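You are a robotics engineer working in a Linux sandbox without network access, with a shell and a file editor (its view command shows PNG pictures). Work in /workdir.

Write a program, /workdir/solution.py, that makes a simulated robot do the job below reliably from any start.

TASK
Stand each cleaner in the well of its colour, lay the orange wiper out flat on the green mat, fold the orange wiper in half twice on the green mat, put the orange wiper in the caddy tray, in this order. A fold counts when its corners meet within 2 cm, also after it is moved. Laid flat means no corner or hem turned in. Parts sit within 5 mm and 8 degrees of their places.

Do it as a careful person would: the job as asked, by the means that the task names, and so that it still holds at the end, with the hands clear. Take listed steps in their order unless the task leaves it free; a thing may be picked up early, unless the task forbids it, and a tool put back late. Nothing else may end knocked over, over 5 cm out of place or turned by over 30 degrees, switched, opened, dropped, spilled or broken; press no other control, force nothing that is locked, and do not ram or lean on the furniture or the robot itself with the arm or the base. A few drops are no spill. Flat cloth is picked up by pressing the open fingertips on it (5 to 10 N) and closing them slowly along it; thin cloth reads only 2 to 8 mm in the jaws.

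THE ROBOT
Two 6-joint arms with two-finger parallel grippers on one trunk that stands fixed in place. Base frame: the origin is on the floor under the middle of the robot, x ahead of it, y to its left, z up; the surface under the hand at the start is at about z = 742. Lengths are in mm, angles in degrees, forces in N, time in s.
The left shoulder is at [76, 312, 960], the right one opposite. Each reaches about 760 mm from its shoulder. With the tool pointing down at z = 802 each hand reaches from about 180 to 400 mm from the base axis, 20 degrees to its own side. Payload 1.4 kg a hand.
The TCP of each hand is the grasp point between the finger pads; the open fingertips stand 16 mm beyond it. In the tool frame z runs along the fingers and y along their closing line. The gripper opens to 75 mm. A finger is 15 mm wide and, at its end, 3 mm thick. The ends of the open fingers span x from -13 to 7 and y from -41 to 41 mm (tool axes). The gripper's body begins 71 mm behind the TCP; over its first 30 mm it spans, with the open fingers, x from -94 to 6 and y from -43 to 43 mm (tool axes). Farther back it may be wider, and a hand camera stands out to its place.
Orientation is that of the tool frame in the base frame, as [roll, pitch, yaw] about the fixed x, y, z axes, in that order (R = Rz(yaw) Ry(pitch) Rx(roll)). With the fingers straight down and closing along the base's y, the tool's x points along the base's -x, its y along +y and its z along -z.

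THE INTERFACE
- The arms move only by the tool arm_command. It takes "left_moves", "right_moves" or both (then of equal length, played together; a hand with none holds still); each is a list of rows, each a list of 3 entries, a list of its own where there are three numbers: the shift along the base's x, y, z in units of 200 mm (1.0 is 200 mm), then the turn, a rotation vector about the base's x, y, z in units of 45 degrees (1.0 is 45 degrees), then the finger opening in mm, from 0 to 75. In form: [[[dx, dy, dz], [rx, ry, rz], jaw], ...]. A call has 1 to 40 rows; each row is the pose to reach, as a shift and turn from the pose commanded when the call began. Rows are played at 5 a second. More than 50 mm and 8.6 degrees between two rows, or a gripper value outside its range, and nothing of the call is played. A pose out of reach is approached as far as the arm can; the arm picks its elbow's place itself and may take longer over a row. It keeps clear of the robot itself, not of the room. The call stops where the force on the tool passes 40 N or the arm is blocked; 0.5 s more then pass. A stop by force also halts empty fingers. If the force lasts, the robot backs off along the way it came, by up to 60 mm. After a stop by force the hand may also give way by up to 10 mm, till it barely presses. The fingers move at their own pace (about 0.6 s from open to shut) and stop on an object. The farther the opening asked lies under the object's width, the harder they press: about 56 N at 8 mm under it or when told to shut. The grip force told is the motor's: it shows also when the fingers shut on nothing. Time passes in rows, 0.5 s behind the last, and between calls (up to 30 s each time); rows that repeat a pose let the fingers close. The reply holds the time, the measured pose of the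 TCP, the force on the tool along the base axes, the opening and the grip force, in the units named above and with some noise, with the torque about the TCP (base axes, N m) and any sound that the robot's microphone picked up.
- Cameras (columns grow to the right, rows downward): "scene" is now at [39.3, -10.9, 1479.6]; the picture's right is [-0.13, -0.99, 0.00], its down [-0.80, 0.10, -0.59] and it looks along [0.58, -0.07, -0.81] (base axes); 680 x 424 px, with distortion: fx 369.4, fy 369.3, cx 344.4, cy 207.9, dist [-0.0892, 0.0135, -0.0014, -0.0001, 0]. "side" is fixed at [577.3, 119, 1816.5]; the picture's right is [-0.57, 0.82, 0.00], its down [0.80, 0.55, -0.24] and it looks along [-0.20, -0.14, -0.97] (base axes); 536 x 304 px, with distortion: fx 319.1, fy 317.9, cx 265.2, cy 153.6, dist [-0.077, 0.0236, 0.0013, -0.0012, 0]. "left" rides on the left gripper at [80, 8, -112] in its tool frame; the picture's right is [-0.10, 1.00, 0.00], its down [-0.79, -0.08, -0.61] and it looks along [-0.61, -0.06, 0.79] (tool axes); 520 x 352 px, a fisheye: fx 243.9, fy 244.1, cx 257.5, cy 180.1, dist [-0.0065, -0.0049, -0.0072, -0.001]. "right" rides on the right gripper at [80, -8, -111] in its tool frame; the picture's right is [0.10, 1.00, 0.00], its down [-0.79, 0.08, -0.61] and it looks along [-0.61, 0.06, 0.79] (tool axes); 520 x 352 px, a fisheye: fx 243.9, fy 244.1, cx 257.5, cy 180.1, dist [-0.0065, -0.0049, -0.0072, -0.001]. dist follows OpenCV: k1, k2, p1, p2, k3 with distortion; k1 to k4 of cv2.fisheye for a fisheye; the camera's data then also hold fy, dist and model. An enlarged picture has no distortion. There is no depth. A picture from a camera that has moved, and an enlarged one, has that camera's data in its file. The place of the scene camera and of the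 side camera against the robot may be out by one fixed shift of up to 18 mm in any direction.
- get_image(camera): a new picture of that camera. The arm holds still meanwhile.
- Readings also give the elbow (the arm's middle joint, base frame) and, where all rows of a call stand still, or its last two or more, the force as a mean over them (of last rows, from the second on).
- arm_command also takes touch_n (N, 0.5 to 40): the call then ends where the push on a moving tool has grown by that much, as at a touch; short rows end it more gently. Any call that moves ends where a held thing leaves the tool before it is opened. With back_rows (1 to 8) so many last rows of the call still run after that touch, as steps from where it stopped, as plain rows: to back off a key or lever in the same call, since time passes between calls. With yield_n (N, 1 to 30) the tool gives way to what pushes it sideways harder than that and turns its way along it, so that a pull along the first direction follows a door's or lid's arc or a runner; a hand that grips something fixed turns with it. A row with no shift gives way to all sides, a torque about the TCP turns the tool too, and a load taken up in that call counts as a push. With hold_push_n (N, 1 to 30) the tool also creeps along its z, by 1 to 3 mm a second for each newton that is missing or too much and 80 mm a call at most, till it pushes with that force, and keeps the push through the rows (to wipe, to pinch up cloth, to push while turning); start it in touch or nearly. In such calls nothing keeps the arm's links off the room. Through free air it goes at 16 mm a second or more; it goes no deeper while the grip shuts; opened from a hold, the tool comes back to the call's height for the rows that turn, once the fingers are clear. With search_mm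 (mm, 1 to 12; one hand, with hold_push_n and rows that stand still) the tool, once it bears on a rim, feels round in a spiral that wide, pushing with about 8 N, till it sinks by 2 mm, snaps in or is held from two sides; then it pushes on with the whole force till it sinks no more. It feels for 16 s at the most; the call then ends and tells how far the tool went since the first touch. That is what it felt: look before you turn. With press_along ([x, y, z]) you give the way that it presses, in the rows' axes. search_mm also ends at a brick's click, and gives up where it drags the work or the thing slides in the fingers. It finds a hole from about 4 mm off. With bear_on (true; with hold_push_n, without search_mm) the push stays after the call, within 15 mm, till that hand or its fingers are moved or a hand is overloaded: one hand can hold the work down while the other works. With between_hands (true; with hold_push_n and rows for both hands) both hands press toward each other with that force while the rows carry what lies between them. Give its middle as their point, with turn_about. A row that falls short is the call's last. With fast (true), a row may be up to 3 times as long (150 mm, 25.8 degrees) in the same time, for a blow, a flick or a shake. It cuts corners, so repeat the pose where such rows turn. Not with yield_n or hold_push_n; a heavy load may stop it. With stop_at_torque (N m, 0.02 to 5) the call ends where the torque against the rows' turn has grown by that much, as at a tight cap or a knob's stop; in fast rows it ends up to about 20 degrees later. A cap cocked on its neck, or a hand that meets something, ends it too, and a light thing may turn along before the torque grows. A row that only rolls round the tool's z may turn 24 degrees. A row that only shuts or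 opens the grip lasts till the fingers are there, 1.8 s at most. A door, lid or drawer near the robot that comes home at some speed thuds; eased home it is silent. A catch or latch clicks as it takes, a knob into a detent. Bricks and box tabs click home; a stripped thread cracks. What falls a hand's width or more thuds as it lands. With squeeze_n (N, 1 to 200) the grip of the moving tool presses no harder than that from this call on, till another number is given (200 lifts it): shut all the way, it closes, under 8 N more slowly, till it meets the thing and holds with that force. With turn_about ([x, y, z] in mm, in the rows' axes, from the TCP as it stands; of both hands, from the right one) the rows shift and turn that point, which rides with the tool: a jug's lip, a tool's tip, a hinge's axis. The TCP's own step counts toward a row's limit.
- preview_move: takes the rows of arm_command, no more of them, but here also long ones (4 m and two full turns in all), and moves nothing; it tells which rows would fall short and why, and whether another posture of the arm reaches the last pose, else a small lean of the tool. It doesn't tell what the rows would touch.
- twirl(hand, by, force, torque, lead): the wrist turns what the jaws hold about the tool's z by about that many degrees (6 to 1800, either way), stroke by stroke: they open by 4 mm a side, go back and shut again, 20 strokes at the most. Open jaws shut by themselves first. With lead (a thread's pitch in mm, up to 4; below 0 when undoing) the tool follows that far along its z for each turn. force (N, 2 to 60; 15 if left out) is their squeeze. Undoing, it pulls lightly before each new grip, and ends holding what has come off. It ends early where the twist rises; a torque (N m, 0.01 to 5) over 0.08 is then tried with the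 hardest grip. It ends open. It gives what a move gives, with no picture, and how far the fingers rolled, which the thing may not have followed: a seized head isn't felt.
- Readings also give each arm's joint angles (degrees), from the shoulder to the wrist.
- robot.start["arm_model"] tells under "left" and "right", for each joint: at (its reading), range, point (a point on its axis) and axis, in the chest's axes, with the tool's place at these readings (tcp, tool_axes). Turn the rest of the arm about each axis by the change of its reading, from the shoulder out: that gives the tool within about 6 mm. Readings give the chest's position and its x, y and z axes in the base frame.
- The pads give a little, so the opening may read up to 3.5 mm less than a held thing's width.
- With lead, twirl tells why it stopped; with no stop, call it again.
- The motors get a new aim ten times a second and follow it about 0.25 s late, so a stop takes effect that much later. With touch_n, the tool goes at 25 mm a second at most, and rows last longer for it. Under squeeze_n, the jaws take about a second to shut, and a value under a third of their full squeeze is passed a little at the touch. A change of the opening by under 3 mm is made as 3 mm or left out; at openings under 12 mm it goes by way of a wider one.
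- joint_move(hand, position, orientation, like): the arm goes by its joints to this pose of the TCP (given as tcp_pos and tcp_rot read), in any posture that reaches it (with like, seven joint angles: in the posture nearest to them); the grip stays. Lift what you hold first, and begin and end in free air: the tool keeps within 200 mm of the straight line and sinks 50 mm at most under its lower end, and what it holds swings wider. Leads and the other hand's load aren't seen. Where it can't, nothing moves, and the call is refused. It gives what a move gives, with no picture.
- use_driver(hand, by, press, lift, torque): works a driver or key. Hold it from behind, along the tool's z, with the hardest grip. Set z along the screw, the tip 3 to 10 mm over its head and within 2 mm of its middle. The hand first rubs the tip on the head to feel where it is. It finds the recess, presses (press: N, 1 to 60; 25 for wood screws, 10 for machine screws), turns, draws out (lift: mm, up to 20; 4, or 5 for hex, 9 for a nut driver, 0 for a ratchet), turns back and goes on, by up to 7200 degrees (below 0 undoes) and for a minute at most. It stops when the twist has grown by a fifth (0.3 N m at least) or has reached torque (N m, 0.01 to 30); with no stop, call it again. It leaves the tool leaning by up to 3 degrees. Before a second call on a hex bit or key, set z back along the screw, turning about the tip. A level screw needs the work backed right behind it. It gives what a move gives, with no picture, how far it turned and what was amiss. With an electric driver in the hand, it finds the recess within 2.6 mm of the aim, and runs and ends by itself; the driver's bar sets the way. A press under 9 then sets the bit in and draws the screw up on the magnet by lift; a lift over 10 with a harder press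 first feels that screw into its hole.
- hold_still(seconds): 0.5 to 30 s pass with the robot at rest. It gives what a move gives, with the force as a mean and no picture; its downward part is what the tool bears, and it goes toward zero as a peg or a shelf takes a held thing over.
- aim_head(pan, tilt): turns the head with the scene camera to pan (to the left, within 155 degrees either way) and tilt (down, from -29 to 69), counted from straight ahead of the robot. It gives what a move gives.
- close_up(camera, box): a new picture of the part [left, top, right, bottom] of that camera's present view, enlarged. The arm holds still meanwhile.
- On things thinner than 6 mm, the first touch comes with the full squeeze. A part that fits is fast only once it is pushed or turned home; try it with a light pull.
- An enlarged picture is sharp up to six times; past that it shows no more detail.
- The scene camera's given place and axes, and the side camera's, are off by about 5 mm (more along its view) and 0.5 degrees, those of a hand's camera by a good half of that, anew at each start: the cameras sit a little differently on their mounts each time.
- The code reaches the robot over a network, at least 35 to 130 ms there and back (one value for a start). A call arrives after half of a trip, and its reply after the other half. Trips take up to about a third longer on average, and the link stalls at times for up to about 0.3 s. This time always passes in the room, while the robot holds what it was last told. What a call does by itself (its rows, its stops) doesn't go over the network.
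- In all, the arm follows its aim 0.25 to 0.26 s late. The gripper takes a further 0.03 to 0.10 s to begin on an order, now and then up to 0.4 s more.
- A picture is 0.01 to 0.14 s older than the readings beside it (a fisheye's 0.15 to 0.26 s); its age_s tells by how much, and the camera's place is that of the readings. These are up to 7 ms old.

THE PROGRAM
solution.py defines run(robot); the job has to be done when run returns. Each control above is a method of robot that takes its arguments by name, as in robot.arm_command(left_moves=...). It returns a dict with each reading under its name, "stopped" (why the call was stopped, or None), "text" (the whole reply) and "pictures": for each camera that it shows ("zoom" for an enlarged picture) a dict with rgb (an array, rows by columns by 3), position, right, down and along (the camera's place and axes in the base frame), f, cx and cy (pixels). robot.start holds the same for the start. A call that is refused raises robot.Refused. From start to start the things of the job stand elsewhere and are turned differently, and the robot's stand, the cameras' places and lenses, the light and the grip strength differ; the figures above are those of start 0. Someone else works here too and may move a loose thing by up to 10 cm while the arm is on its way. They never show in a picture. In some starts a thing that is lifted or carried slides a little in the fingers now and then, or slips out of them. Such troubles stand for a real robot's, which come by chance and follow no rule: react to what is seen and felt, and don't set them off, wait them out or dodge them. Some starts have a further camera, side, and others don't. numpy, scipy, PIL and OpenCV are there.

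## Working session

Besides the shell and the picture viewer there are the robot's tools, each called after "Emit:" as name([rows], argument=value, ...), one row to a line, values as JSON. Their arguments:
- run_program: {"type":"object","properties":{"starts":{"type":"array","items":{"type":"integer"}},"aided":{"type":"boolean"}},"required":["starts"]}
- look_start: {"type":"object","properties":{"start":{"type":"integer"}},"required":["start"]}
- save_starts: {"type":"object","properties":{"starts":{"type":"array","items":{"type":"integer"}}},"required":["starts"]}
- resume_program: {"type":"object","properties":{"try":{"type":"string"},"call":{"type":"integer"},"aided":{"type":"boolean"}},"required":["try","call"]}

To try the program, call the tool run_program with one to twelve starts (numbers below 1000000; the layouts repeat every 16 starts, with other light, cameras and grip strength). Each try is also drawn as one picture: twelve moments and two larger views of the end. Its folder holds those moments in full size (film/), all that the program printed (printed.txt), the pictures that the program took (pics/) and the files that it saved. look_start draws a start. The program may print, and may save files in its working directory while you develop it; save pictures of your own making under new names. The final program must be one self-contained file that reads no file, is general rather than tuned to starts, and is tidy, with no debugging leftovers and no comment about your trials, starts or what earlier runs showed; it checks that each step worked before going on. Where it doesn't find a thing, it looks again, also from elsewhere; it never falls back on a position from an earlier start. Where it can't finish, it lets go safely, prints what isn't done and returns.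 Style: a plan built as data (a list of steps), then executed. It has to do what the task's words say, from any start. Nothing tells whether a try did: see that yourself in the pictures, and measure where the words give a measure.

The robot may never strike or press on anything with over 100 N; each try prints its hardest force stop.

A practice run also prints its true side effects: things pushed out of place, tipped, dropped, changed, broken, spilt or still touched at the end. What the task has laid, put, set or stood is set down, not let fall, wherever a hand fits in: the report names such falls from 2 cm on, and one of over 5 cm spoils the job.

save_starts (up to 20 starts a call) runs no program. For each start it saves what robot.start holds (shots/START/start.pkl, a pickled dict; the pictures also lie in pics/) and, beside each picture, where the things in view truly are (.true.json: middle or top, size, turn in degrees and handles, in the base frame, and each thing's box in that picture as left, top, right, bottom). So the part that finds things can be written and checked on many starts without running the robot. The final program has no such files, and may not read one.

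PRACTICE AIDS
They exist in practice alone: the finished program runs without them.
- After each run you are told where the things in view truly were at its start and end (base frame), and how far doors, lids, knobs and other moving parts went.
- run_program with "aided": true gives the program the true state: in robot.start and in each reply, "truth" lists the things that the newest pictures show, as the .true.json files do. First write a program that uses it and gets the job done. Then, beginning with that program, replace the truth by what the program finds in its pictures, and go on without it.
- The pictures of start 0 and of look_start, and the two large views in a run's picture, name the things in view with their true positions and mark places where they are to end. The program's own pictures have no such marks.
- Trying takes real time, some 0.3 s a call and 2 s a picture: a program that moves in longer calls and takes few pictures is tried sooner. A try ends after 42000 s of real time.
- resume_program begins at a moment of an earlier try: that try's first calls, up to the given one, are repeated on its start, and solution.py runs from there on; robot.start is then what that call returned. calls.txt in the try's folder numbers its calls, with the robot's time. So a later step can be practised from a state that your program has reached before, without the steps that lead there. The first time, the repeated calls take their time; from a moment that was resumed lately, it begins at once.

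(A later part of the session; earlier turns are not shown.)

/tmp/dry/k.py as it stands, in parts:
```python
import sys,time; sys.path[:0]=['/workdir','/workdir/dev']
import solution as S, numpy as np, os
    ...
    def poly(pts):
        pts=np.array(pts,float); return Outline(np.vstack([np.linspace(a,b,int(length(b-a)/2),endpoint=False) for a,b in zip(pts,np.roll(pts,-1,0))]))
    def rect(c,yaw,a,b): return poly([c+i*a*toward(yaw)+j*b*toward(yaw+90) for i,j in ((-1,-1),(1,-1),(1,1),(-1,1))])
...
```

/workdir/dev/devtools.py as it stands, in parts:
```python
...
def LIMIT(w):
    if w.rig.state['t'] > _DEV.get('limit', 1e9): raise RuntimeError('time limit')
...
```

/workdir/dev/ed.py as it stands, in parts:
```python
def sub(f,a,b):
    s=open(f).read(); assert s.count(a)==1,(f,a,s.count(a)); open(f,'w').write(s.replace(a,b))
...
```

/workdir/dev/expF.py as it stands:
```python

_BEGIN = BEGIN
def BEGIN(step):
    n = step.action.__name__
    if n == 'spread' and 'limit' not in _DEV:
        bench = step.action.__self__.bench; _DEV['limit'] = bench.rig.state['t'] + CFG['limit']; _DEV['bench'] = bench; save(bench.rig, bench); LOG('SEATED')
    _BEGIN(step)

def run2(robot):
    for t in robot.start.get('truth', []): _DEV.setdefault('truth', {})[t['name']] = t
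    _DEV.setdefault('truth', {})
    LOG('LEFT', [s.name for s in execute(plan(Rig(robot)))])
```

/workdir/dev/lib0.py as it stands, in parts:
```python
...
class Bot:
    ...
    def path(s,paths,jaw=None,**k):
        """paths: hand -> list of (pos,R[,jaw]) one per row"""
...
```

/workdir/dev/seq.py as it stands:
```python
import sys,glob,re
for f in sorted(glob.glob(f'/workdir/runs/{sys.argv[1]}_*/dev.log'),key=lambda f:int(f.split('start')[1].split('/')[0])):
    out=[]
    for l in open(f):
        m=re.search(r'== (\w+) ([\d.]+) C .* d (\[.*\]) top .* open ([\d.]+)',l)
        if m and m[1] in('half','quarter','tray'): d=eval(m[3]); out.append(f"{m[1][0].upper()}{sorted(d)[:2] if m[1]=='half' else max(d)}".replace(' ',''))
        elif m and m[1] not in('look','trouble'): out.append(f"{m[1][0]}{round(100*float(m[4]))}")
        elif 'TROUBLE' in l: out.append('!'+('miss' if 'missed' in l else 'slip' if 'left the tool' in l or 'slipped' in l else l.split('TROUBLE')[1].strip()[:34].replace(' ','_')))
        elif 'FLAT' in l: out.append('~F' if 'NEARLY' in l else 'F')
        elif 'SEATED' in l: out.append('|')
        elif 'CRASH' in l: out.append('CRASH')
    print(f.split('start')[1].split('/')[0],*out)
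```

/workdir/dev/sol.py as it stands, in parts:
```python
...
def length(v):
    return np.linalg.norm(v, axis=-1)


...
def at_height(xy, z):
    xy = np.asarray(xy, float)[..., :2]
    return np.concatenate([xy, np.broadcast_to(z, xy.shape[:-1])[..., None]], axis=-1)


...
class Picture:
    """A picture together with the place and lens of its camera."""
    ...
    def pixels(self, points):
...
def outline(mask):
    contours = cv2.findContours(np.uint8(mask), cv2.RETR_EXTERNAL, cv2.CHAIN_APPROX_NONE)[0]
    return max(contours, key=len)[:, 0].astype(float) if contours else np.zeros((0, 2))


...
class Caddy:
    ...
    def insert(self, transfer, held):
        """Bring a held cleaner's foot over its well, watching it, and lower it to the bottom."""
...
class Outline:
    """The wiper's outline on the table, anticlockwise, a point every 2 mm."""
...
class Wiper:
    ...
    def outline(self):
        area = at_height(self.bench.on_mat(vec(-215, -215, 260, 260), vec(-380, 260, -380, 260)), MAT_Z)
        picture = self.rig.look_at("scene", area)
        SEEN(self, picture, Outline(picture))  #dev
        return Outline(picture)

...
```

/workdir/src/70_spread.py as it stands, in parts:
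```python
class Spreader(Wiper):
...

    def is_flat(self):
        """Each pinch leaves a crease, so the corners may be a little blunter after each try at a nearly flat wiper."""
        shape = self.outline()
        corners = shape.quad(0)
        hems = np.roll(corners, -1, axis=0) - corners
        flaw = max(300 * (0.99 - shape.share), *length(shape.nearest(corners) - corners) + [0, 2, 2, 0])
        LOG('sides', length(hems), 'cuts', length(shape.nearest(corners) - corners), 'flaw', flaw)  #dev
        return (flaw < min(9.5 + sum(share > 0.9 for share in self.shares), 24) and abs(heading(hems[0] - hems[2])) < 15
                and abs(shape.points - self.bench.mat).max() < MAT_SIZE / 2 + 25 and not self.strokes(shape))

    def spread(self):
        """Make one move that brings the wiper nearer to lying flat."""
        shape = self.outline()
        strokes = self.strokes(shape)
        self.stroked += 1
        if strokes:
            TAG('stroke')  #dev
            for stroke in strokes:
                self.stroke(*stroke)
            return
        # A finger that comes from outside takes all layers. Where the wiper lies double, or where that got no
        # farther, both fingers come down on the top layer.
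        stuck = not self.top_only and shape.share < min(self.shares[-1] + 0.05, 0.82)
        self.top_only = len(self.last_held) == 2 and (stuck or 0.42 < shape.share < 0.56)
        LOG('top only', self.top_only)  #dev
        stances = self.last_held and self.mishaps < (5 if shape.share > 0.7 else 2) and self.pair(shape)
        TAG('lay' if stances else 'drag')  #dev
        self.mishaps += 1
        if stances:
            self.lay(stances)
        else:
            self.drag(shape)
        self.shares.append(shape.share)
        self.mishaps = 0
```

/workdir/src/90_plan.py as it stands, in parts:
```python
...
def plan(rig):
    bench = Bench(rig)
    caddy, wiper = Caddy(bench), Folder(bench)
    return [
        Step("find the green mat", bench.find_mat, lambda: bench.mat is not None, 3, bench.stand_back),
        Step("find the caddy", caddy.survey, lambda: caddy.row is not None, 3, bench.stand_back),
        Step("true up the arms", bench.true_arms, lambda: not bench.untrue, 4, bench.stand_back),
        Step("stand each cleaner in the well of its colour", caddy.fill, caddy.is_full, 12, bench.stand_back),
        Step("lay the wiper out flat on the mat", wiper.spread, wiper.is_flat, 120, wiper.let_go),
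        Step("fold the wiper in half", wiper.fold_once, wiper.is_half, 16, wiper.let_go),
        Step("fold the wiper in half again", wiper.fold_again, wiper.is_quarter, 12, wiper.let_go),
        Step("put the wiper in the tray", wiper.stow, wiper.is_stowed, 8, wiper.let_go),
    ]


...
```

```bash
cd /workdir; python - <<'EOF'
import sys; sys.path.insert(0,'/workdir/dev')
from ed import *
f='/workdir/src/70_spread.py'
sub(f,'''    def is_flat(self):
        """Each pinch leaves a crease, so the corners may be a little blunter after each try at a nearly flat wiper."""
        shape = self.outline()
''','''    def is_flat(self, shape=None):
        """Each pinch leaves a crease, so the corners may be a little blunter after each try at a nearly flat wiper."""
        shape = shape or self.outline()
''')
sub(f,'''    def spread(self):
        """Make one move that brings the wiper nearer to lying flat."""
        shape = self.outline()
''','''    def open_up(self, shape):
        """Make one move that brings the wiper nearer to lying flat."""
        LIMIT(self)  #dev
''')
open(f,'a').write('''
    def spread(self):
        for _ in range(12):
            shape = self.outline()
            if self.is_flat(shape):
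                return
            self.open_up(shape)
''')
sub('/workdir/src/90_plan.py',"wiper.is_flat, 120,","wiper.is_flat, 24,")
EOF
./build.sh dev/devtools.py dev/setup.py dev/expF.py; cd /tmp/dry; python - <<'EOF'
s=open('k.py').read()
s=s.replace("return Outline(np.vstack([np.linspace(a,b,int(length(b-a)/2),endpoint=False) for a,b in zip(pts,np.roll(pts,-1,0))]))","p=Picture(dict(rgb=np.zeros((900,900,3),np.uint8),position=[*pts.mean(0),1745],right=[0,-1,0],down=[-1,0,0],along=[0,0,-1],f=2000,cx=450,cy=450)); cv2.fillPoly(p.rgb,[np.int32(p.pixels(at_height(pts,745)))],(230,130,50)); return Outline(p)")
open('k.py','w').write(s)
EOF
python k.py lay fold1 fold2 stow 2>&1 | tail -32
```

```text
(360, -95)
   lay 36 s cpu 3 room/clear/gap/limb/tilt [  9  14  79  56 -31]     
   fold1 30 s cpu 2 room/clear/gap/limb/tilt [  6  28  79  13 -25]     
   fold2 14 s cpu 1 room/clear/gap/limb/tilt [  9  24  99  99 -25]     
   stow 43 s cpu 2 room/clear/gap/limb/tilt [  8  12  99  66 -55]     r[ 350 -119  783]
(410, -245)
   lay 41 s cpu 4 room/clear/gap/limb/tilt [  5   2  39  56 -33]  l[ 537 -110  752]   
   fold1 30 s cpu 2 room/clear/gap/limb/tilt [ 10  26  91  55 -25]     
   fold2 14 s cpu 1 room/clear/gap/limb/tilt [ 10  24  99  99 -25]     
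   stow 42 s cpu 1 room/clear/gap/limb/tilt [  9   8  99  99 -55]  r[333 145 755]   r[ 350 -242  783]
(360, -245)
   lay 40 s cpu 4 room/clear/gap/limb/tilt [  6  20  58  56 -37]     
   fold1 30 s cpu 2 room/clear/gap/limb/tilt [ 10  22  93  69 -25]     
   fold2 13 s cpu 1 room/clear/gap/limb/tilt [ 12  15  99  99 -25]     
   stow 43 s cpu 2 room/clear/gap/limb/tilt [ 10   8  99  99 -55]  r[283 145 755]   r[ 350 -242  783]
(360, -45)
   lay 35 s cpu 2 room/clear/gap/limb/tilt [  9  29  71  35 -26]     
   fold1 29 s cpu 2 room/clear/gap/limb/tilt [ 11  23  85  13 -25]     
   fold2 14 s cpu 1 room/clear/gap/limb/tilt [  8  24  99  99 -25]     
   stow 44 s cpu 2 room/clear/gap/limb/tilt [  4  12  99  67 -55]     r[350 -69 783]
(360, -195)
   lay 37 s cpu 3 room/clear/gap/limb/tilt [  8  15  89  81 -36]     
   fold1 31 s cpu 2 room/clear/gap/limb/tilt [  2  26  67  12 -25] l[389 -23 786]    
   fold2 14 s cpu 1 room/clear/gap/limb/tilt [  9  22  99  99 -25]     
   stow 44 s cpu 2 room/clear/gap/limb/tilt [  8  12  99  97 -55]  r[283 195 755]   r[ 350 -199  804]
(410, -145)
   lay 39 s cpu 3 room/clear/gap/limb/tilt [  8  17  59  47 -33]     
   fold1 30 s cpu 2 room/clear/gap/limb/tilt [  9  26  86  29 -25]     
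   fold2 14 s cpu 1 room/clear/gap/limb/tilt [ 10  25  99  99 -25]     
   stow 42 s cpu 1 room/clear/gap/limb/tilt [  9  12  99  99 -55]     r[ 350 -169  803]
```

Emit:
run_program(starts=[133,134,135,136,137,138,139,140,142,145,146,147], aided=true)

```text
start 133: the program ran to its end; ended at 840 s after 452 calls; force stops 0; side effects: none; picture: runs/084_start133/film.png
truly, at the start (base frame, mm): contact cleaner can middle [640.0, 18.0, 802.0], turned 154.0 degrees; alcohol bottle middle [683.0, 240.0, 790.0], turned -113.0 degrees; swab tube middle [545.0, 165.0, 785.0], turned 22.0 degrees; grease pen middle [657.0, 171.0, 795.0], turned -68.0 degrees; orange wiper middle [361.0, -152.0, 758.0], its own corners [[442.0, -71.0, 743.0], [426.0, -159.0, 743.0], [303.0, -197.0, 743.0], [318.0, -79.0, 757.0]], 27% lying open; green mat top [410.0, -145.0, 742.0], turned 90.0 degrees; caddy tray top [344.0, 180.0, 744.0], turned 90.0 degrees; blue lead middle [344.0, 483.0, 743.0]; black lead middle [344.0, 381.0, 743.0]; brown lead middle [344.0, 585.0, 743.0]; blue plug middle [472.0, 459.0, 746.0], turned -90.0 degrees; blue plug middle [472.0, 507.0, 746.0], turned -90.0 degrees; black plug middle [472.0, 405.0, 746.0], turned -90.0 degrees; brown plug middle [472.0, 561.0, 746.0], turned -90.0 degrees; black plug middle [472.0, 357.0, 746.0], turned -90.0 degrees; brown plug middle [472.0, 609.0, 746.0], turned -90.0 degrees
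truly, at the end (base frame, mm): contact cleaner can middle [474.0, 248.0, 807.0], turned 95.0 degrees; alcohol bottle middle [474.0, 194.0, 795.0], turned 178.0 degrees; swab tube middle [474.0, 148.0, 790.0], turned 33.0 degrees; grease pen middle [474.0, 107.0, 800.0], turned -89.0 degrees; orange wiper middle [339.0, 204.0, 750.0], its own corners [[402.0, 131.0, 746.0], [405.0, 136.0, 745.0], [417.0, 150.0, 758.0], [400.0, 189.0, 747.0]], 26% lying open; green mat top [410.0, -145.0, 742.0], turned 90.0 degrees; caddy tray top [344.0, 180.0, 744.0], turned 90.0 degrees; blue lead middle [344.0, 483.0, 743.0]; brown lead middle [344.0, 585.0, 743.0]; black lead middle [344.0, 381.0, 743.0]; blue plug middle [472.0, 507.0, 746.0], turned -90.0 degrees; blue plug middle [472.0, 459.0, 746.0], turned -90.0 degrees; blue work t-shirt middle [424.0, -666.0, 786.0], its own corners (two of the hem, then the upper outer ends) [[523.0, -709.0, 742.0], [490.0, -690.0, 741.0], [521.0, -626.0, 770.0], [520.0, -640.0, 744.0]], the middle of its top edge [365.0, -645.0, 819.0], 12% lying open; brown plug middle [472.0, 561.0, 746.0], turned -90.0 degrees; black plug middle [472.0, 405.0, 746.0], turned -90.0 degrees; brown plug middle [472.0, 609.0, 746.0], turned -90.0 degrees
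Trouble: the fingers have missed the wiper.

start 134: the program ran to its end; ended at 978 s after 484 calls; force stops 0; side effects: none; picture: runs/084_start134/film.png
truly, at the start (base frame, mm): contact cleaner can middle [587.0, 210.0, 802.0], turned 2.0 degrees; alcohol bottle middle [613.0, 108.0, 790.0], turned 24.0 degrees; swab tube middle [500.0, 161.0, 785.0], turned -124.0 degrees; grease pen middle [533.0, 257.0, 795.0], turned -84.0 degrees; orange wiper middle [363.0, -131.0, 758.0], its own corners [[467.0, -79.0, 747.0], [429.0, -154.0, 743.0], [305.0, -154.0, 743.0], [248.0, -85.0, 743.0]], 30% lying open; green mat top [360.0, -145.0, 742.0], turned 90.0 degrees; caddy tray top [294.0, 180.0, 744.0], turned 90.0 degrees; cleaning caddy middle [325.0, 180.0, 759.0], turned -90.0 degrees; black plug middle [422.0, 357.0, 746.0], turned -90.0 degrees; black lead middle [294.0, 381.0, 743.0]; black plug middle [422.0, 405.0, 746.0], turned -90.0 degrees; blue plug middle [422.0, 459.0, 746.0], turned -90.0 degrees; blue lead middle [294.0, 483.0, 743.0]; blue plug middle [422.0, 507.0, 746.0], turned -90.0 degrees; brown plug middle [422.0, 561.0, 746.0], turned -90.0 degrees; brown lead middle [294.0, 585.0, 743.0]
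truly, at the end (base frame, mm): contact cleaner can middle [423.0, 247.0, 807.0], turned -68.0 degrees; alcohol bottle middle [423.0, 194.0, 795.0], turned -26.0 degrees; swab tube middle [423.0, 147.0, 790.0], turned -15.0 degrees; grease pen middle [423.0, 107.0, 800.0], turned 146.0 degrees; orange wiper middle [395.0, -99.0, 745.0], its own corners [[253.0, 52.0, 742.0], [249.0, -238.0, 753.0], [538.0, -248.0, 754.0], [543.0, 27.0, 745.0]], 95% lying open; green mat top [360.0, -145.0, 742.0], turned 90.0 degrees; caddy tray top [294.0, 180.0, 744.0], turned 90.0 degrees; blue lead middle [294.0, 483.0, 743.0]; brown lead middle [294.0, 585.0, 743.0]; black lead middle [294.0, 381.0, 743.0]; blue plug middle [422.0, 507.0, 746.0], turned -90.0 degrees; blue plug middle [422.0, 459.0, 746.0], turned -90.0 degrees; brown plug middle [422.0, 561.0, 746.0], turned -90.0 degrees; black plug middle [422.0, 405.0, 746.0], turned -90.0 degrees; blue work t-shirt middle [374.0, -666.0, 786.0], its own corners (two of the hem, then the upper outer ends) [[472.0, -709.0, 742.0], [440.0, -690.0, 741.0], [470.0, -626.0, 770.0], [470.0, -641.0, 744.0]], the middle of its top edge [315.0, -645.0, 819.0], 12% lying open; brown plug middle [422.0, 609.0, 746.0], turned -90.0 degrees
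CRASH

start 135: the program ran to its end; ended at 980 s after 499 calls; force stops 0; side effects: none; picture: runs/084_start135/film.png
truly, at the start (base frame, mm): contact cleaner can middle [645.0, 67.0, 802.0], turned -102.0 degrees; alcohol bottle middle [666.0, 193.0, 790.0], turned 33.0 degrees; swab tube middle [633.0, 260.0, 785.0], turned -95.0 degrees; grease pen middle [547.0, 226.0, 795.0], turned -104.0 degrees; orange wiper middle [417.0, -176.0, 760.0], its own corners [[520.0, -158.0, 743.0], [464.0, -223.0, 743.0], [378.0, -210.0, 743.0], [403.0, -65.0, 752.0]], 25% lying open; green mat top [410.0, -145.0, 742.0], turned 90.0 degrees; caddy tray top [344.0, 180.0, 744.0], turned 90.0 degrees; cleaning caddy middle [375.0, 180.0, 759.0], turned -90.0 degrees; black lead middle [344.0, 381.0, 743.0]; black plug middle [472.0, 357.0, 746.0], turned -90.0 degrees; black plug middle [472.0, 405.0, 746.0], turned -90.0 degrees; blue lead middle [344.0, 483.0, 743.0]; blue plug middle [472.0, 459.0, 746.0], turned -90.0 degrees
truly, at the end (base frame, mm): contact cleaner can middle [474.0, 247.0, 807.0], turned -141.0 degrees; alcohol bottle middle [474.0, 193.0, 795.0], turned -36.0 degrees; swab tube middle [473.0, 148.0, 790.0], turned -155.0 degrees; grease pen middle [474.0, 107.0, 800.0], turned -125.0 degrees; orange wiper middle [402.0, -123.0, 745.0], its own corners [[560.0, -250.0, 744.0], [526.0, 32.0, 759.0], [238.0, 8.0, 746.0], [310.0, -264.0, 743.0]], 95% lying open; green mat top [410.0, -145.0, 742.0], turned 90.0 degrees; caddy tray top [344.0, 180.0, 744.0], turned 90.0 degrees; blue lead middle [344.0, 483.0, 743.0]; brown lead middle [344.0, 585.0, 743.0]; black lead middle [344.0, 381.0, 743.0]; blue plug middle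 [472.0, 507.0, 746.0], turned -90.0 degrees; blue plug middle [472.0, 459.0, 746.0], turned -90.0 degrees; blue work t-shirt middle [424.0, -666.0, 786.0], its own corners (two of the hem, then the upper outer ends) [[522.0, -709.0, 742.0], [490.0, -690.0, 741.0], [520.0, -626.0, 770.0], [520.0, -641.0, 744.0]], the middle of its top edge [365.0, -645.0, 819.0], 12% lying open; brown plug middle [472.0, 561.0, 746.0], turned -90.0 degrees; black plug middle [472.0, 405.0, 746.0], turned -90.0 degrees; brown plug middle [472.0, 609.0, 746.0], turned -90.0 degrees
Trouble: the fingers have missed the wiper.
Trouble: the fingers have missed the wiper.
CRASH

start 136: the program ran to its end; ended at 1080 s after 581 calls; force stops 0; side effects: none; picture: runs/084_start136/film.png
truly, at the start (base frame, mm): contact cleaner can middle [688.0, 130.0, 802.0], turned 134.0 degrees; alcohol bottle middle [607.0, 211.0, 790.0], turned -26.0 degrees; swab tube middle [502.0, 162.0, 785.0], turned -116.0 degrees; grease pen middle [617.0, 310.0, 795.0], turned -88.0 degrees; orange wiper middle [334.0, -63.0, 764.0], its own corners [[382.0, 26.0, 750.0], [389.0, -71.0, 743.0], [308.0, -124.0, 743.0], [319.0, 15.0, 789.0]], 21% lying open; green mat top [360.0, -95.0, 742.0], turned 90.0 degrees; caddy tray top [294.0, 230.0, 744.0], turned 90.0 degrees; cleaning caddy middle [325.0, 230.0, 759.0], turned -90.0 degrees; black plug middle [422.0, 407.0, 746.0], turned -90.0 degrees; black lead middle [294.0, 431.0, 743.0]; black plug middle [422.0, 455.0, 746.0], turned -90.0 degrees; blue plug middle [422.0, 509.0, 746.0], turned -90.0 degrees; blue lead middle [294.0, 533.0, 743.0]; blue plug middle [422.0, 557.0, 746.0], turned -90.0 degrees
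truly, at the end (base frame, mm): contact cleaner can middle [423.0, 298.0, 807.0], turned 75.0 degrees; alcohol bottle middle [423.0, 244.0, 795.0], turned -106.0 degrees; swab tube middle [424.0, 198.0, 790.0], turned -116.0 degrees; grease pen middle [424.0, 157.0, 800.0], turned -106.0 degrees; orange wiper middle [491.0, -148.0, 751.0], its own corners [[567.0, 12.0, 741.0], [429.0, -164.0, 746.0], [531.0, -318.0, 741.0], [490.0, -220.0, 761.0]], 37% lying open; green mat top [360.0, -95.0, 742.0], turned 90.0 degrees; caddy tray top [294.0, 230.0, 744.0], turned 90.0 degrees; blue lead middle [294.0, 533.0, 743.0]; black lead middle [294.0, 431.0, 743.0]; blue work t-shirt middle [374.0, -616.0, 786.0], its own corners (two of the hem, then the upper outer ends) [[472.0, -659.0, 742.0], [440.0, -640.0, 741.0], [470.0, -576.0, 770.0], [470.0, -591.0, 744.0]], the middle of its top edge [315.0, -595.0, 819.0], 12% lying open; blue plug middle [422.0, 509.0, 746.0], turned -90.0 degrees; black plug middle [422.0, 455.0, 746.0], turned -90.0 degrees; blue plug middle [422.0, 557.0, 746.0], turned -90.0 degrees; black plug middle [422.0, 407.0, 746.0], turned -90.0 degrees; brown lead middle [294.0, 635.0, 743.0]; brown plug middle [422.0, 611.0, 746.0], turned -90.0 degrees
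Trouble: the contact cleaner can does not go into its well.
CRASH

start 137: the program ran to its end; ended at 985 s after 506 calls; force stops 3, the hardest at 47 N; side effects: none; picture: runs/084_start137/film.png
truly, at the start (base frame, mm): contact cleaner can middle [624.0, 85.0, 802.0], turned 12.0 degrees; alcohol bottle middle [555.0, 56.0, 790.0], turned 8.0 degrees; swab tube middle [574.0, 169.0, 785.0], turned -34.0 degrees; grease pen middle [667.0, 160.0, 795.0], turned -120.0 degrees; orange wiper middle [423.0, -177.0, 762.0], its own corners [[484.0, -103.0, 751.0], [480.0, -197.0, 743.0], [365.0, -209.0, 743.0], [421.0, -99.0, 752.0]], 22% lying open; green mat top [410.0, -195.0, 742.0], turned 90.0 degrees; caddy tray top [344.0, 130.0, 744.0], turned 90.0 degrees; blue lead middle [344.0, 433.0, 743.0]; brown lead middle [344.0, 535.0, 743.0]; black lead middle [344.0, 331.0, 743.0]; blue plug middle [472.0, 457.0, 746.0], turned -90.0 degrees; blue plug middle [472.0, 409.0, 746.0], turned -90.0 degrees; brown plug middle [472.0, 511.0, 746.0], turned -90.0 degrees; black plug middle [472.0, 355.0, 746.0], turned -90.0 degrees; brown plug middle [472.0, 559.0, 746.0], turned -90.0 degrees; black plug middle [472.0, 307.0, 746.0], turned -90.0 degrees
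truly, at the end (base frame, mm): contact cleaner can middle [473.0, 198.0, 807.0], turned -8.0 degrees; alcohol bottle middle [473.0, 143.0, 795.0], turned -99.0 degrees; swab tube middle [474.0, 96.0, 790.0], turned -95.0 degrees; grease pen middle [474.0, 57.0, 800.0], turned -121.0 degrees; orange wiper middle [363.0, -403.0, 758.0], its own corners [[281.0, -352.0, 758.0], [321.0, -499.0, 741.0], [321.0, -285.0, 759.0], [324.0, -456.0, 762.0]], 24% lying open; green mat top [410.0, -195.0, 742.0], turned 90.0 degrees; caddy tray top [344.0, 130.0, 744.0], turned 90.0 degrees; brown lead middle [344.0, 535.0, 743.0]; blue lead middle [344.0, 433.0, 743.0]; black lead middle [344.0, 331.0, 743.0]; brown plug middle [472.0, 511.0, 746.0], turned -90.0 degrees; blue plug middle [472.0, 457.0, 746.0], turned -90.0 degrees; brown plug middle [472.0, 559.0, 746.0], turned -90.0 degrees; blue plug middle [472.0, 409.0, 746.0], turned -90.0 degrees; black plug middle [472.0, 355.0, 746.0], turned -90.0 degrees; blue work t-shirt middle [424.0, -716.0, 786.0], its own corners (two of the hem, then the upper outer ends) [[522.0, -759.0, 742.0], [490.0, -740.0, 741.0], [520.0, -676.0, 770.0], [520.0, -691.0, 744.0]], the middle of its top edge [365.0, -695.0, 819.0], 12% lying open
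Trouble: a hand has met something: stopped in row 3 (right hand): the force on the tool passed its limit at 47 N (the readings are from after the stop); the commanded pose is now the measured one.
Trouble: a hand has met something: stopped in row 7 (right hand): the force on the tool passed its limit at 45 N (the readings are from after the stop); the commanded pose is now the measured one.
Trouble: a hand has met something: stopped in row 4 (right hand): the force on the tool passed its limit at 45 N (the readings are from after the stop); the commanded pose is now the measured one.
CRASH

start 138: the program ran to its end; ended at 500 s after 295 calls; force stops 0; side effects: none; picture: runs/084_start138/film.png
truly, at the start (base frame, mm): contact cleaner can middle [686.0, -32.0, 802.0], turned 31.0 degrees; alcohol bottle middle [717.0, 133.0, 790.0], turned -144.0 degrees; swab tube middle [542.0, 122.0, 785.0], turned -55.0 degrees; grease pen middle [527.0, 226.0, 795.0], turned -98.0 degrees; orange wiper middle [358.0, -252.0, 759.0], its own corners [[478.0, -240.0, 743.0], [410.0, -305.0, 743.0], [278.0, -251.0, 743.0], [297.0, -155.0, 743.0]], 29% lying open; green mat top [360.0, -195.0, 742.0], turned 90.0 degrees; caddy tray top [294.0, 130.0, 744.0], turned 90.0 degrees; blue lead middle [294.0, 433.0, 743.0]; brown lead middle [294.0, 535.0, 743.0]; black lead middle [294.0, 331.0, 743.0]; blue plug middle [422.0, 457.0, 746.0], turned -90.0 degrees; blue plug middle [422.0, 409.0, 746.0], turned -90.0 degrees; brown plug middle [422.0, 511.0, 746.0], turned -90.0 degrees; black plug middle [422.0, 355.0, 746.0], turned -90.0 degrees; brown plug middle [422.0, 559.0, 746.0], turned -90.0 degrees; black plug middle [422.0, 307.0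, 746.0], turned -90.0 degrees
truly, at the end (base frame, mm): contact cleaner can middle [423.0, 197.0, 807.0], turned -7.0 degrees; alcohol bottle middle [424.0, 143.0, 795.0], turned 147.0 degrees; swab tube middle [423.0, 96.0, 790.0], turned -125.0 degrees; grease pen middle [423.0, 57.0, 800.0], turned -118.0 degrees; orange wiper middle [285.0, 151.0, 748.0], its own corners [[341.0, 67.0, 750.0], [344.0, 70.0, 747.0], [343.0, 71.0, 745.0], [335.0, 81.0, 760.0]], 26% lying open; green mat top [360.0, -195.0, 742.0], turned 90.0 degrees; caddy tray top [294.0, 130.0, 744.0], turned 90.0 degrees; brown lead middle [294.0, 535.0, 743.0]; blue lead middle [294.0, 433.0, 743.0]; brown plug middle [422.0, 511.0, 746.0], turned -90.0 degrees; blue plug middle [422.0, 457.0, 746.0], turned -90.0 degrees; brown plug middle [422.0, 559.0, 746.0], turned -90.0 degrees; blue plug middle [422.0, 409.0, 746.0], turned -90.0 degrees; black lead middle [294.0, 331.0, 743.0]; black plug middle [422.0, 355.0, 746.0], turned -90.0 degrees; blue work t-shirt middle [374.0, -716.0, 786.0], its own corners (two of the hem, then the upper outer ends) [[472.0, -759.0, 742.0], [440.0, -740.0, 741.0], [470.0, -676.0, 770.0], [470.0, -691.0, 744.0]], the middle of its top edge [315.0, -695.0, 819.0], 12% lying open

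start 139: the program ran to its end; ended at 232 s after 205 calls; force stops 0; side effects: none; picture: runs/084_start139/film.png
truly, at the start (base frame, mm): contact cleaner can middle [611.0, 264.0, 802.0], turned -97.0 degrees; alcohol bottle middle [505.0, 226.0, 790.0], turned -3.0 degrees; swab tube middle [613.0, 140.0, 785.0], turned 56.0 degrees; grease pen middle [596.0, 348.0, 795.0], turned -112.0 degrees; orange wiper middle [417.0, -51.0, 760.0], its own corners [[508.0, -3.0, 756.0], [471.0, -86.0, 743.0], [354.0, -55.0, 743.0], [382.0, 34.0, 744.0]], 23% lying open; green mat top [360.0, -45.0, 742.0], turned 90.0 degrees; caddy tray top [294.0, 280.0, 744.0], turned 90.0 degrees; cleaning caddy middle [325.0, 280.0, 759.0], turned -90.0 degrees; black lead middle [294.0, 481.0, 743.0]; black plug middle [422.0, 457.0, 746.0], turned -90.0 degrees; black plug middle [422.0, 505.0, 746.0], turned -90.0 degrees; blue plug middle [422.0, 559.0, 746.0], turned -90.0 degrees; blue lead middle [294.0, 583.0, 743.0]; blue plug middle [422.0, 607.0, 746.0], turned -90.0 degrees
truly, at the end (base frame, mm): contact cleaner can middle [424.0, 348.0, 807.0], turned -88.0 degrees; alcohol bottle middle [491.0, 296.0, 759.0], turned 9.0 degrees; swab tube middle [424.0, 247.0, 790.0], turned -24.0 degrees; grease pen middle [424.0, 208.0, 800.0], turned -133.0 degrees; orange wiper middle [417.0, -51.0, 760.0], its own corners [[508.0, -3.0, 756.0], [471.0, -86.0, 743.0], [354.0, -55.0, 743.0], [382.0, 34.0, 744.0]], 23% lying open; green mat top [360.0, -45.0, 742.0], turned 90.0 degrees; caddy tray top [294.0, 280.0, 744.0], turned 90.0 degrees; blue work t-shirt middle [374.0, -566.0, 786.0], its own corners (two of the hem, then the upper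 outer ends) [[472.0, -609.0, 742.0], [440.0, -590.0, 741.0], [471.0, -526.0, 770.0], [470.0, -541.0, 744.0]], the middle of its top edge [315.0, -545.0, 819.0], 12% lying open; black lead middle [294.0, 481.0, 743.0]; blue lead middle [294.0, 583.0, 743.0]; black plug middle [422.0, 505.0, 746.0], turned -90.0 degrees; black plug middle [422.0, 457.0, 746.0], turned -90.0 degrees; blue plug middle [422.0, 559.0, 746.0], turned -90.0 degrees; blue plug middle [422.0, 607.0, 746.0], turned -90.0 degrees; brown lead middle [294.0, 685.0, 743.0]; brown plug middle [422.0, 661.0, 746.0], turned -90.0 degrees
Trouble: a move ended early: stopped in row 4 (left hand): the held thing left the tool; the commanded pose is now the measured one.

start 140: the program ran to its end; ended at 1020 s after 525 calls; force stops 0; side effects: none; picture: runs/084_start140/film.png
truly, at the start (base frame, mm): contact cleaner can middle [498.0, 245.0, 802.0], turned 94.0 degrees; alcohol bottle middle [670.0, 160.0, 790.0], turned -174.0 degrees; swab tube middle [612.0, 35.0, 785.0], turned -156.0 degrees; grease pen middle [599.0, 335.0, 795.0], turned -63.0 degrees; orange wiper middle [363.0, -74.0, 764.0], its own corners [[449.0, -59.0, 753.0], [394.0, -117.0, 743.0], [321.0, -111.0, 773.0], [349.0, 18.0, 743.0]], 22% lying open; green mat top [360.0, -45.0, 742.0], turned 90.0 degrees; caddy tray top [294.0, 280.0, 744.0], turned 90.0 degrees; cleaning caddy middle [325.0, 280.0, 759.0], turned -90.0 degrees; black plug middle [422.0, 457.0, 746.0], turned -90.0 degrees; black lead middle [294.0, 481.0, 743.0]; black plug middle [422.0, 505.0, 746.0], turned -90.0 degrees; blue plug middle [422.0, 559.0, 746.0], turned -90.0 degrees; blue lead middle [294.0, 583.0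, 743.0]; blue plug middle [422.0, 607.0, 746.0], turned -90.0 degrees
truly, at the end (base frame, mm): contact cleaner can middle [423.0, 348.0, 807.0], turned 151.0 degrees; alcohol bottle middle [424.0, 295.0, 795.0], turned 107.0 degrees; swab tube middle [423.0, 246.0, 790.0], turned 154.0 degrees; grease pen middle [423.0, 207.0, 800.0], turned -63.0 degrees; orange wiper middle [328.0, -65.0, 746.0], its own corners [[270.0, -207.0, 760.0], [260.0, -197.0, 772.0], [272.0, 88.0, 753.0], [275.0, 82.0, 750.0]], 50% lying open; green mat top [360.0, -45.0, 742.0], turned 90.0 degrees; caddy tray top [294.0, 280.0, 744.0], turned 90.0 degrees; blue work t-shirt middle [374.0, -566.0, 786.0], its own corners (two of the hem, then the upper outer ends) [[472.0, -609.0, 742.0], [440.0, -590.0, 741.0], [471.0, -526.0, 770.0], [470.0, -541.0, 744.0]], the middle of its top edge [315.0, -545.0, 819.0], 12% lying open; black lead middle [294.0, 481.0, 743.0]; blue lead middle [294.0, 583.0, 743.0]; black plug middle [422.0, 457.0, 746.0], turned -90.0 degrees; black plug middle [422.0, 505.0, 746.0], turned -90.0 degrees; blue plug middle [422.0, 559.0, 746.0], turned -90.0 degrees; blue plug middle [422.0, 607.0, 746.0], turned -90.0 degrees; brown lead middle [294.0, 685.0, 743.0]; cleaning caddy middle [325.0, 280.0, 759.0], turned -90.0 degrees

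start 142: the program ran to its end; ended at 694 s after 361 calls; force stops 0; side effects: none; picture: runs/084_start142/film.png
truly, at the start (base frame, mm): contact cleaner can middle [682.0, 131.0, 802.0], turned 47.0 degrees; alcohol bottle middle [740.0, 215.0, 790.0], turned 22.0 degrees; swab tube middle [551.0, 196.0, 785.0], turned 41.0 degrees; grease pen middle [540.0, 322.0, 795.0], turned -89.0 degrees; orange wiper middle [376.0, -100.0, 767.0], its own corners [[460.0, -80.0, 743.0], [405.0, -141.0, 743.0], [326.0, -117.0, 778.0], [401.0, -23.0, 752.0]], 18% lying open; green mat top [410.0, -95.0, 742.0], turned 90.0 degrees; caddy tray top [344.0, 230.0, 744.0], turned 90.0 degrees; blue lead middle [344.0, 533.0, 743.0]; black lead middle [344.0, 431.0, 743.0]; brown lead middle [344.0, 635.0, 743.0]; blue plug middle [472.0, 509.0, 746.0], turned -90.0 degrees; black plug middle [472.0, 455.0, 746.0], turned -90.0 degrees; blue plug middle [472.0, 557.0, 746.0], turned -90.0 degrees; black plug middle [472.0, 407.0, 746.0], turned -90.0 degrees; brown plug middle [472.0, 611.0, 746.0], turned -90.0 degrees; cleaning caddy middle [375.0, 230.0, 759.0], turned -90.0 degrees
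truly, at the end (base frame, mm): contact cleaner can middle [473.0, 297.0, 807.0], turned -4.0 degrees; alcohol bottle middle [474.0, 243.0, 795.0], turned -37.0 degrees; swab tube middle [474.0, 197.0, 790.0], turned 11.0 degrees; grease pen middle [474.0, 156.0, 800.0], turned -109.0 degrees; orange wiper middle [347.0, 254.0, 750.0], its own corners [[406.0, 173.0, 745.0], [409.0, 179.0, 745.0], [414.0, 190.0, 761.0], [411.0, 200.0, 759.0]], 25% lying open; green mat top [410.0, -95.0, 742.0], turned 90.0 degrees; caddy tray top [344.0, 230.0, 744.0], turned 90.0 degrees; blue lead middle [344.0, 533.0, 743.0]; black lead middle [344.0, 431.0, 743.0]; blue work t-shirt middle [424.0, -616.0, 786.0], its own corners (two of the hem, then the upper outer ends) [[522.0, -659.0, 742.0], [490.0, -640.0, 741.0], [520.0, -576.0, 770.0], [520.0, -591.0, 744.0]], the middle of its top edge [365.0, -595.0, 819.0], 12% lying open; brown lead middle [344.0, 635.0, 743.0]; blue plug middle [472.0, 509.0, 746.0], turned -90.0 degrees; black plug middle [472.0, 455.0, 746.0], turned -90.0 degrees; blue plug middle [472.0, 557.0, 746.0], turned -90.0 degrees; black plug middle [472.0, 407.0, 746.0], turned -90.0 degrees; brown plug middle [472.0, 611.0, 746.0], turned -90.0 degrees
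Trouble: the fingers have missed the wiper.

start 145: the program ran to its end; ended at 931 s after 507 calls; force stops 0; side effects: none; picture: runs/084_start145/film.png
truly, at the start (base frame, mm): contact cleaner can middle [619.0, -44.0, 802.0], turned 47.0 degrees; alcohol bottle middle [634.0, 82.0, 790.0], turned 151.0 degrees; swab tube middle [627.0, -135.0, 785.0], turned 178.0 degrees; grease pen middle [486.0, 128.0, 795.0], turned -60.0 degrees; orange wiper middle [339.0, -208.0, 759.0], its own corners [[448.0, -200.0, 746.0], [380.0, -253.0, 743.0], [255.0, -195.0, 745.0], [343.0, -118.0, 757.0]], 27% lying open; green mat top [360.0, -245.0, 742.0], turned 90.0 degrees; caddy tray top [294.0, 80.0, 744.0], turned 90.0 degrees; blue lead middle [294.0, 383.0, 743.0]; brown lead middle [294.0, 485.0, 743.0]; blue plug middle [422.0, 407.0, 746.0], turned -90.0 degrees; brown plug middle [422.0, 461.0, 746.0], turned -90.0 degrees; blue plug middle [422.0, 359.0, 746.0], turned -90.0 degrees; black lead middle [294.0, 281.0, 743.0]; brown plug middle [422.0, 509.0, 746.0], turned -90.0 degrees; black plug middle [422.0, 305.0, 746.0], turned -90.0 degrees; black plug middle [422.0, 257.0, 746.0], turned -90.0 degrees
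truly, at the end (base frame, mm): contact cleaner can middle [424.0, 148.0, 807.0], turned 8.0 degrees; alcohol bottle middle [424.0, 95.0, 795.0], turned 92.0 degrees; swab tube middle [424.0, 48.0, 790.0], turned 177.0 degrees; grease pen middle [424.0, 7.0, 800.0], turned -160.0 degrees; orange wiper middle [287.0, 80.0, 748.0], its own corners [[342.0, -9.0, 752.0], [344.0, -8.0, 745.0], [344.0, 11.0, 761.0], [344.0, 9.0, 752.0]], 27% lying open; green mat top [360.0, -245.0, 742.0], turned 90.0 degrees; caddy tray top [294.0, 80.0, 744.0], turned 90.0 degrees; brown lead middle [294.0, 485.0, 743.0]; blue lead middle [294.0, 383.0, 743.0]; brown plug middle [422.0, 461.0, 746.0], turned -90.0 degrees; brown plug middle [422.0, 509.0, 746.0], turned -90.0 degrees; blue plug middle [422.0, 407.0, 746.0], turned -90.0 degrees; blue plug middle [422.0, 359.0, 746.0], turned -90.0 degrees; black lead middle [294.0, 281.0, 743.0]; black plug middle [422.0, 305.0, 746.0], turned -90.0 degrees; blue work t-shirt middle [374.0, -766.0, 786.0], its own corners (two of the hem, then the upper outer ends) [[473.0, -809.0, 742.0], [440.0, -790.0, 741.0], [471.0, -726.0, 770.0], [470.0, -741.0, 744.0]], the middle of its top edge [315.0, -745.0, 819.0], 12% lying open

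start 146: the program ran to its end; ended at 1072 s after 564 calls; force stops 0; side effects: none; picture: runs/084_start146/film.png
truly, at the start (base frame, mm): contact cleaner can middle [621.0, 71.0, 802.0], turned 49.0 degrees; alcohol bottle middle [662.0, -186.0, 790.0], turned -121.0 degrees; swab tube middle [610.0, -21.0, 785.0], turned -82.0 degrees; grease pen middle [540.0, 108.0, 795.0], turned -113.0 degrees; orange wiper middle [430.0, -224.0, 759.0], its own corners [[546.0, -219.0, 745.0], [480.0, -278.0, 743.0], [341.0, -205.0, 744.0], [394.0, -110.0, 752.0]], 30% lying open; green mat top [410.0, -245.0, 742.0], turned 90.0 degrees; caddy tray top [344.0, 80.0, 744.0], turned 90.0 degrees; blue lead middle [344.0, 383.0, 743.0]; brown lead middle [344.0, 485.0, 743.0]; black lead middle [344.0, 281.0, 743.0]; blue plug middle [472.0, 407.0, 746.0], turned -90.0 degrees; brown plug middle [472.0, 461.0, 746.0], turned -90.0 degrees; blue plug middle [472.0, 359.0, 746.0], turned -90.0 degrees; brown plug middle [472.0, 509.0, 746.0], turned -90.0 degrees; black plug middle [472.0, 305.0, 746.0], turned -90.0 degrees; black plug middle [472.0, 257.0, 746.0], turned -90.0 degrees
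truly, at the end (base frame, mm): contact cleaner can middle [473.0, 148.0, 807.0], turned 11.0 degrees; alcohol bottle middle [473.0, 95.0, 795.0], turned -92.0 degrees; swab tube middle [474.0, 48.0, 790.0], turned -32.0 degrees; grease pen middle [473.0, 7.0, 800.0], turned -44.0 degrees; orange wiper middle [342.0, 92.0, 749.0], its own corners [[404.0, 15.0, 745.0], [408.0, 18.0, 745.0], [409.0, 12.0, 750.0], [408.0, 37.0, 766.0]], 26% lying open; green mat top [410.0, -245.0, 742.0], turned 90.0 degrees; caddy tray top [344.0, 80.0, 744.0], turned 90.0 degrees; brown lead middle [344.0, 485.0, 743.0]; blue lead middle [344.0, 383.0, 743.0]; brown plug middle [472.0, 509.0, 746.0], turned -90.0 degrees; brown plug middle [472.0, 461.0, 746.0], turned -90.0 degrees; blue plug middle [472.0, 407.0, 746.0], turned -90.0 degrees; blue plug middle [472.0, 359.0, 746.0], turned -90.0 degrees; black lead middle [344.0, 281.0, 743.0]; black plug middle [472.0, 305.0, 746.0], turned -90.0 degrees; blue work t-shirt middle [424.0, -766.0, 786.0], its own corners (two of the hem, then the upper outer ends) [[522.0, -809.0, 742.0], [490.0, -790.0, 741.0], [520.0, -726.0, 770.0], [520.0, -741.0, 744.0]], the middle of its top edge [365.0, -745.0, 819.0], 12% lying open

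start 147: the program ran to its end; ended at 809 s after 417 calls; force stops 0; side effects: none; picture: runs/084_start147/film.png
truly, at the start (base frame, mm): contact cleaner can middle [503.0, 42.0, 802.0], turned 78.0 degrees; alcohol bottle middle [603.0, 73.0, 790.0], turned 135.0 degrees; swab tube middle [517.0, 159.0, 785.0], turned -176.0 degrees; grease pen middle [502.0, 112.0, 795.0], turned -76.0 degrees; orange wiper middle [415.0, -214.0, 759.0], its own corners [[509.0, -150.0, 743.0], [477.0, -241.0, 743.0], [357.0, -245.0, 743.0], [383.0, -133.0, 766.0]], 29% lying open; green mat top [360.0, -195.0, 742.0], turned 90.0 degrees; caddy tray top [294.0, 130.0, 744.0], turned 90.0 degrees; blue lead middle [294.0, 433.0, 743.0]; brown lead middle [294.0, 535.0, 743.0]; black lead middle [294.0, 331.0, 743.0]; blue plug middle [422.0, 457.0, 746.0], turned -90.0 degrees; blue plug middle [422.0, 409.0, 746.0], turned -90.0 degrees; brown plug middle [422.0, 511.0, 746.0], turned -90.0 degrees; black plug middle [422.0, 355.0, 746.0], turned -90.0 degrees; brown plug middle [422.0, 559.0, 746.0], turned -90.0 degrees; black plug middle [422.0, 307.0, 746.0], turned -90.0 degrees
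truly, at the end (base frame, mm): contact cleaner can middle [423.0, 198.0, 807.0], turned 18.0 degrees; alcohol bottle middle [424.0, 144.0, 795.0], turned 75.0 degrees; swab tube middle [424.0, 98.0, 790.0], turned -94.0 degrees; grease pen middle [423.0, 57.0, 800.0], turned -166.0 degrees; orange wiper middle [290.0, 142.0, 749.0], its own corners [[357.0, 56.0, 746.0], [359.0, 77.0, 747.0], [356.0, 75.0, 759.0], [353.0, 88.0, 763.0]], 25% lying open; green mat top [360.0, -195.0, 742.0], turned 90.0 degrees; caddy tray top [294.0, 130.0, 744.0], turned 90.0 degrees; brown lead middle [294.0, 535.0, 743.0]; blue lead middle [294.0, 433.0, 743.0]; brown plug middle [422.0, 511.0, 746.0], turned -90.0 degrees; blue plug middle [422.0, 457.0, 746.0], turned -90.0 degrees; brown plug middle [422.0, 559.0, 746.0], turned -90.0 degrees; blue plug middle [422.0, 409.0, 746.0], turned -90.0 degrees; black lead middle [294.0, 331.0, 743.0]; black plug middle [422.0, 355.0, 746.0], turned -90.0 degrees; blue work t-shirt middle [374.0, -716.0, 786.0], its own corners (two of the hem, then the upper outer ends) [[472.0, -759.0, 742.0], [440.0, -740.0, 741.0], [470.0, -676.0, 770.0], [470.0, -691.0, 744.0]], the middle of its top edge [315.0, -695.0, 819.0], 12% lying open
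Trouble: the fingers have missed the wiper.
```

```bash
cd /workdir; python dev/seq.py 084; python dev/fold1.py 084 | sed 's/, /,/g'
```

```text
133 | d34 d42 l72 l86 l94 !miss l79 l81 l95 s95 l97 s96 l84 l97 F H[3,4] s26 T58
134 | d30 l34 l34 l46 l33 l69 l68 l59 l63 l75 l92 s92 l85 l93 s93 l95 CRASH
135 | d43 l46 l50 l72 !miss l86 l92 s92 l93 s94 l70 l72 l75 !miss l80 l86 l91 l95 CRASH
136 !the_contact_cleaner_can_does_not_g | d32 l59 l96 l98 s98 F H[3,3] s26 T19 T19 d29 d42 l70 l88 s92 l97 F H[8,15] s25 T27 T27 d28 d41 l37 CRASH
137 | d32 l48 l72 l93 l95 !a_hand_has_met_something:_stopped_ !a_hand_has_met_something:_stopped_ !a_hand_has_met_something:_stopped_ l95 s95 F H[17,23] s28 d21 d25 l44 l41 l35 l38 d24 CRASH
138 | d49 d43 l74 l98 s97 F H[6,11] s27 T19
139 !slip
140 | d26 d28 d36 l57 l96 F H[5,32] s26 d21 d30 l46 l42 l57 l66 l96 s97 s97 l98 s98 l97 s97 F H[7,18] !time_limit
142 | d30 l36 !miss l52 l65 l74 l97 s96 F H[4,26] s26 T30
145 | d36 d39 l92 s92 s92 l97 s97 F H[13,33] l88 l98 s98 l95 s96 s96 l98 s98 F H[7,11] s26 T24
146 | d37 d41 l70 l93 s94 s93 l97 s98 l94 l95 s97 l95 F H[26,39] l87 s87 l95 s95 F H[13,13] s27 T30
147 | d29 l32 !miss l34 d24 d32 l55 l74 l89 s90 s89 l96 s96 F H[8,9] s27 T36
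084/133 rdx-2 ldx+2 l[-131,134] r[-128,134] (3,3,0) (1,3,2) 0.504 [151.4 297.9 147.5 292.7] [3.2 0.7 1.3 5.2]
084/136 ldx-2 rdx+6 l[-133,136] r[-133,135] (-2,-3,0) (0,-2,3) 0.497 [148.2 292.9 146.3 297.6] [5.2 1.9 1.  6.5]
084/136 rdx+3 ldx-2 l[-131,132] r[-134,134] (-2,-8,0) (1,3,15) 0.493 [149.1 292.5 145.1 293.9] [3.1 1.7 0.5 5.6]
084/137 ldx+1 rdx-1 l[-138,124] r[-121,133] ldx-0 l[-109,127] ldx-2 l[-108,120] (17,-16,4) (13,-11,2) 0.511 [162.1 302.5 135.5 304.7] [9.6 5.2 0.9 5.2]
084/138 ldx+1 rdx+2 l[-138,137] r[-130,131] (-11,-3,-2) (-1,-3,6) 0.513 [151.8 297.2 150.4 299.3] [5.3 1.1 0.8 6.5]
084/140 ldx-1 rdx-2 l[-132,135] r[-120,135] (0,-3,4) (32,-2,0) 0.492 [154.5 286.1 144.5 294.6] [ 5.6 14.4  1.3  4.6]
084/140 ldx+2 rdx-0 l[-111,138] r[-130,128] ldx+0 l[-119,106] ldx-3 l[-108,117] (-3,6,3) (-9,9,13) 0.492 [146.1 291.1 149.9 300.8] [18.9  6.   1.1  9.9]
084/142 rdx+0 ldx+3 l[-128,140] r[-136,134] (-2,4,0) (9,11,22) 0.500 [152.9 288.8 145.8 298. ] [7.4 5.2 0.3 6.6]
084/145 ldx-2 rdx+4 l[-148,130] r[-133,131] ldx-1 l[-106,139] ldx-1 l[-109,129] ldx-8 l[-108,125] (9,27,18) (0,13,4) 0.508 [153.5 299.5 148.1 305.5] [ 5.4  2.7 10.8 24.6]
084/145 ldx-4 rdx+0 l[-137,136] r[-130,135] (-3,-3,11) (2,1,7) 0.513 [154.5 299.  147.6 297.6] [4.5 2.5 0.9 5.7]
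084/146 ldx+4 rdx+2 l[-122,142] r[-127,124] ldx+2 l[-125,109] ldx+5 l[-118,107] ldx+5 l[-112,104] (-33,-22,0) (-1,-26,0) 0.525 [152.6 300.7 151.1 320.8] [ 3.9 10.7  3.1 27.2]
084/146 ldx+7 rdx+3 l[-123,126] r[-126,134] (-8,-11,0) (4,-13,0) 0.510 [148.4 297.6 150.8 305.8] [ 3.9  9.7  5.6 12.5]
084/147 rdx+3 ldx-3 l[-140,132] r[-130,132] ldx+4 l[-129,137] (-3,-8,1) (-4,-8,1) 0.514 [152.  302.7 146.8 297.8] [4.3 5.1 0.1 4.7]
```

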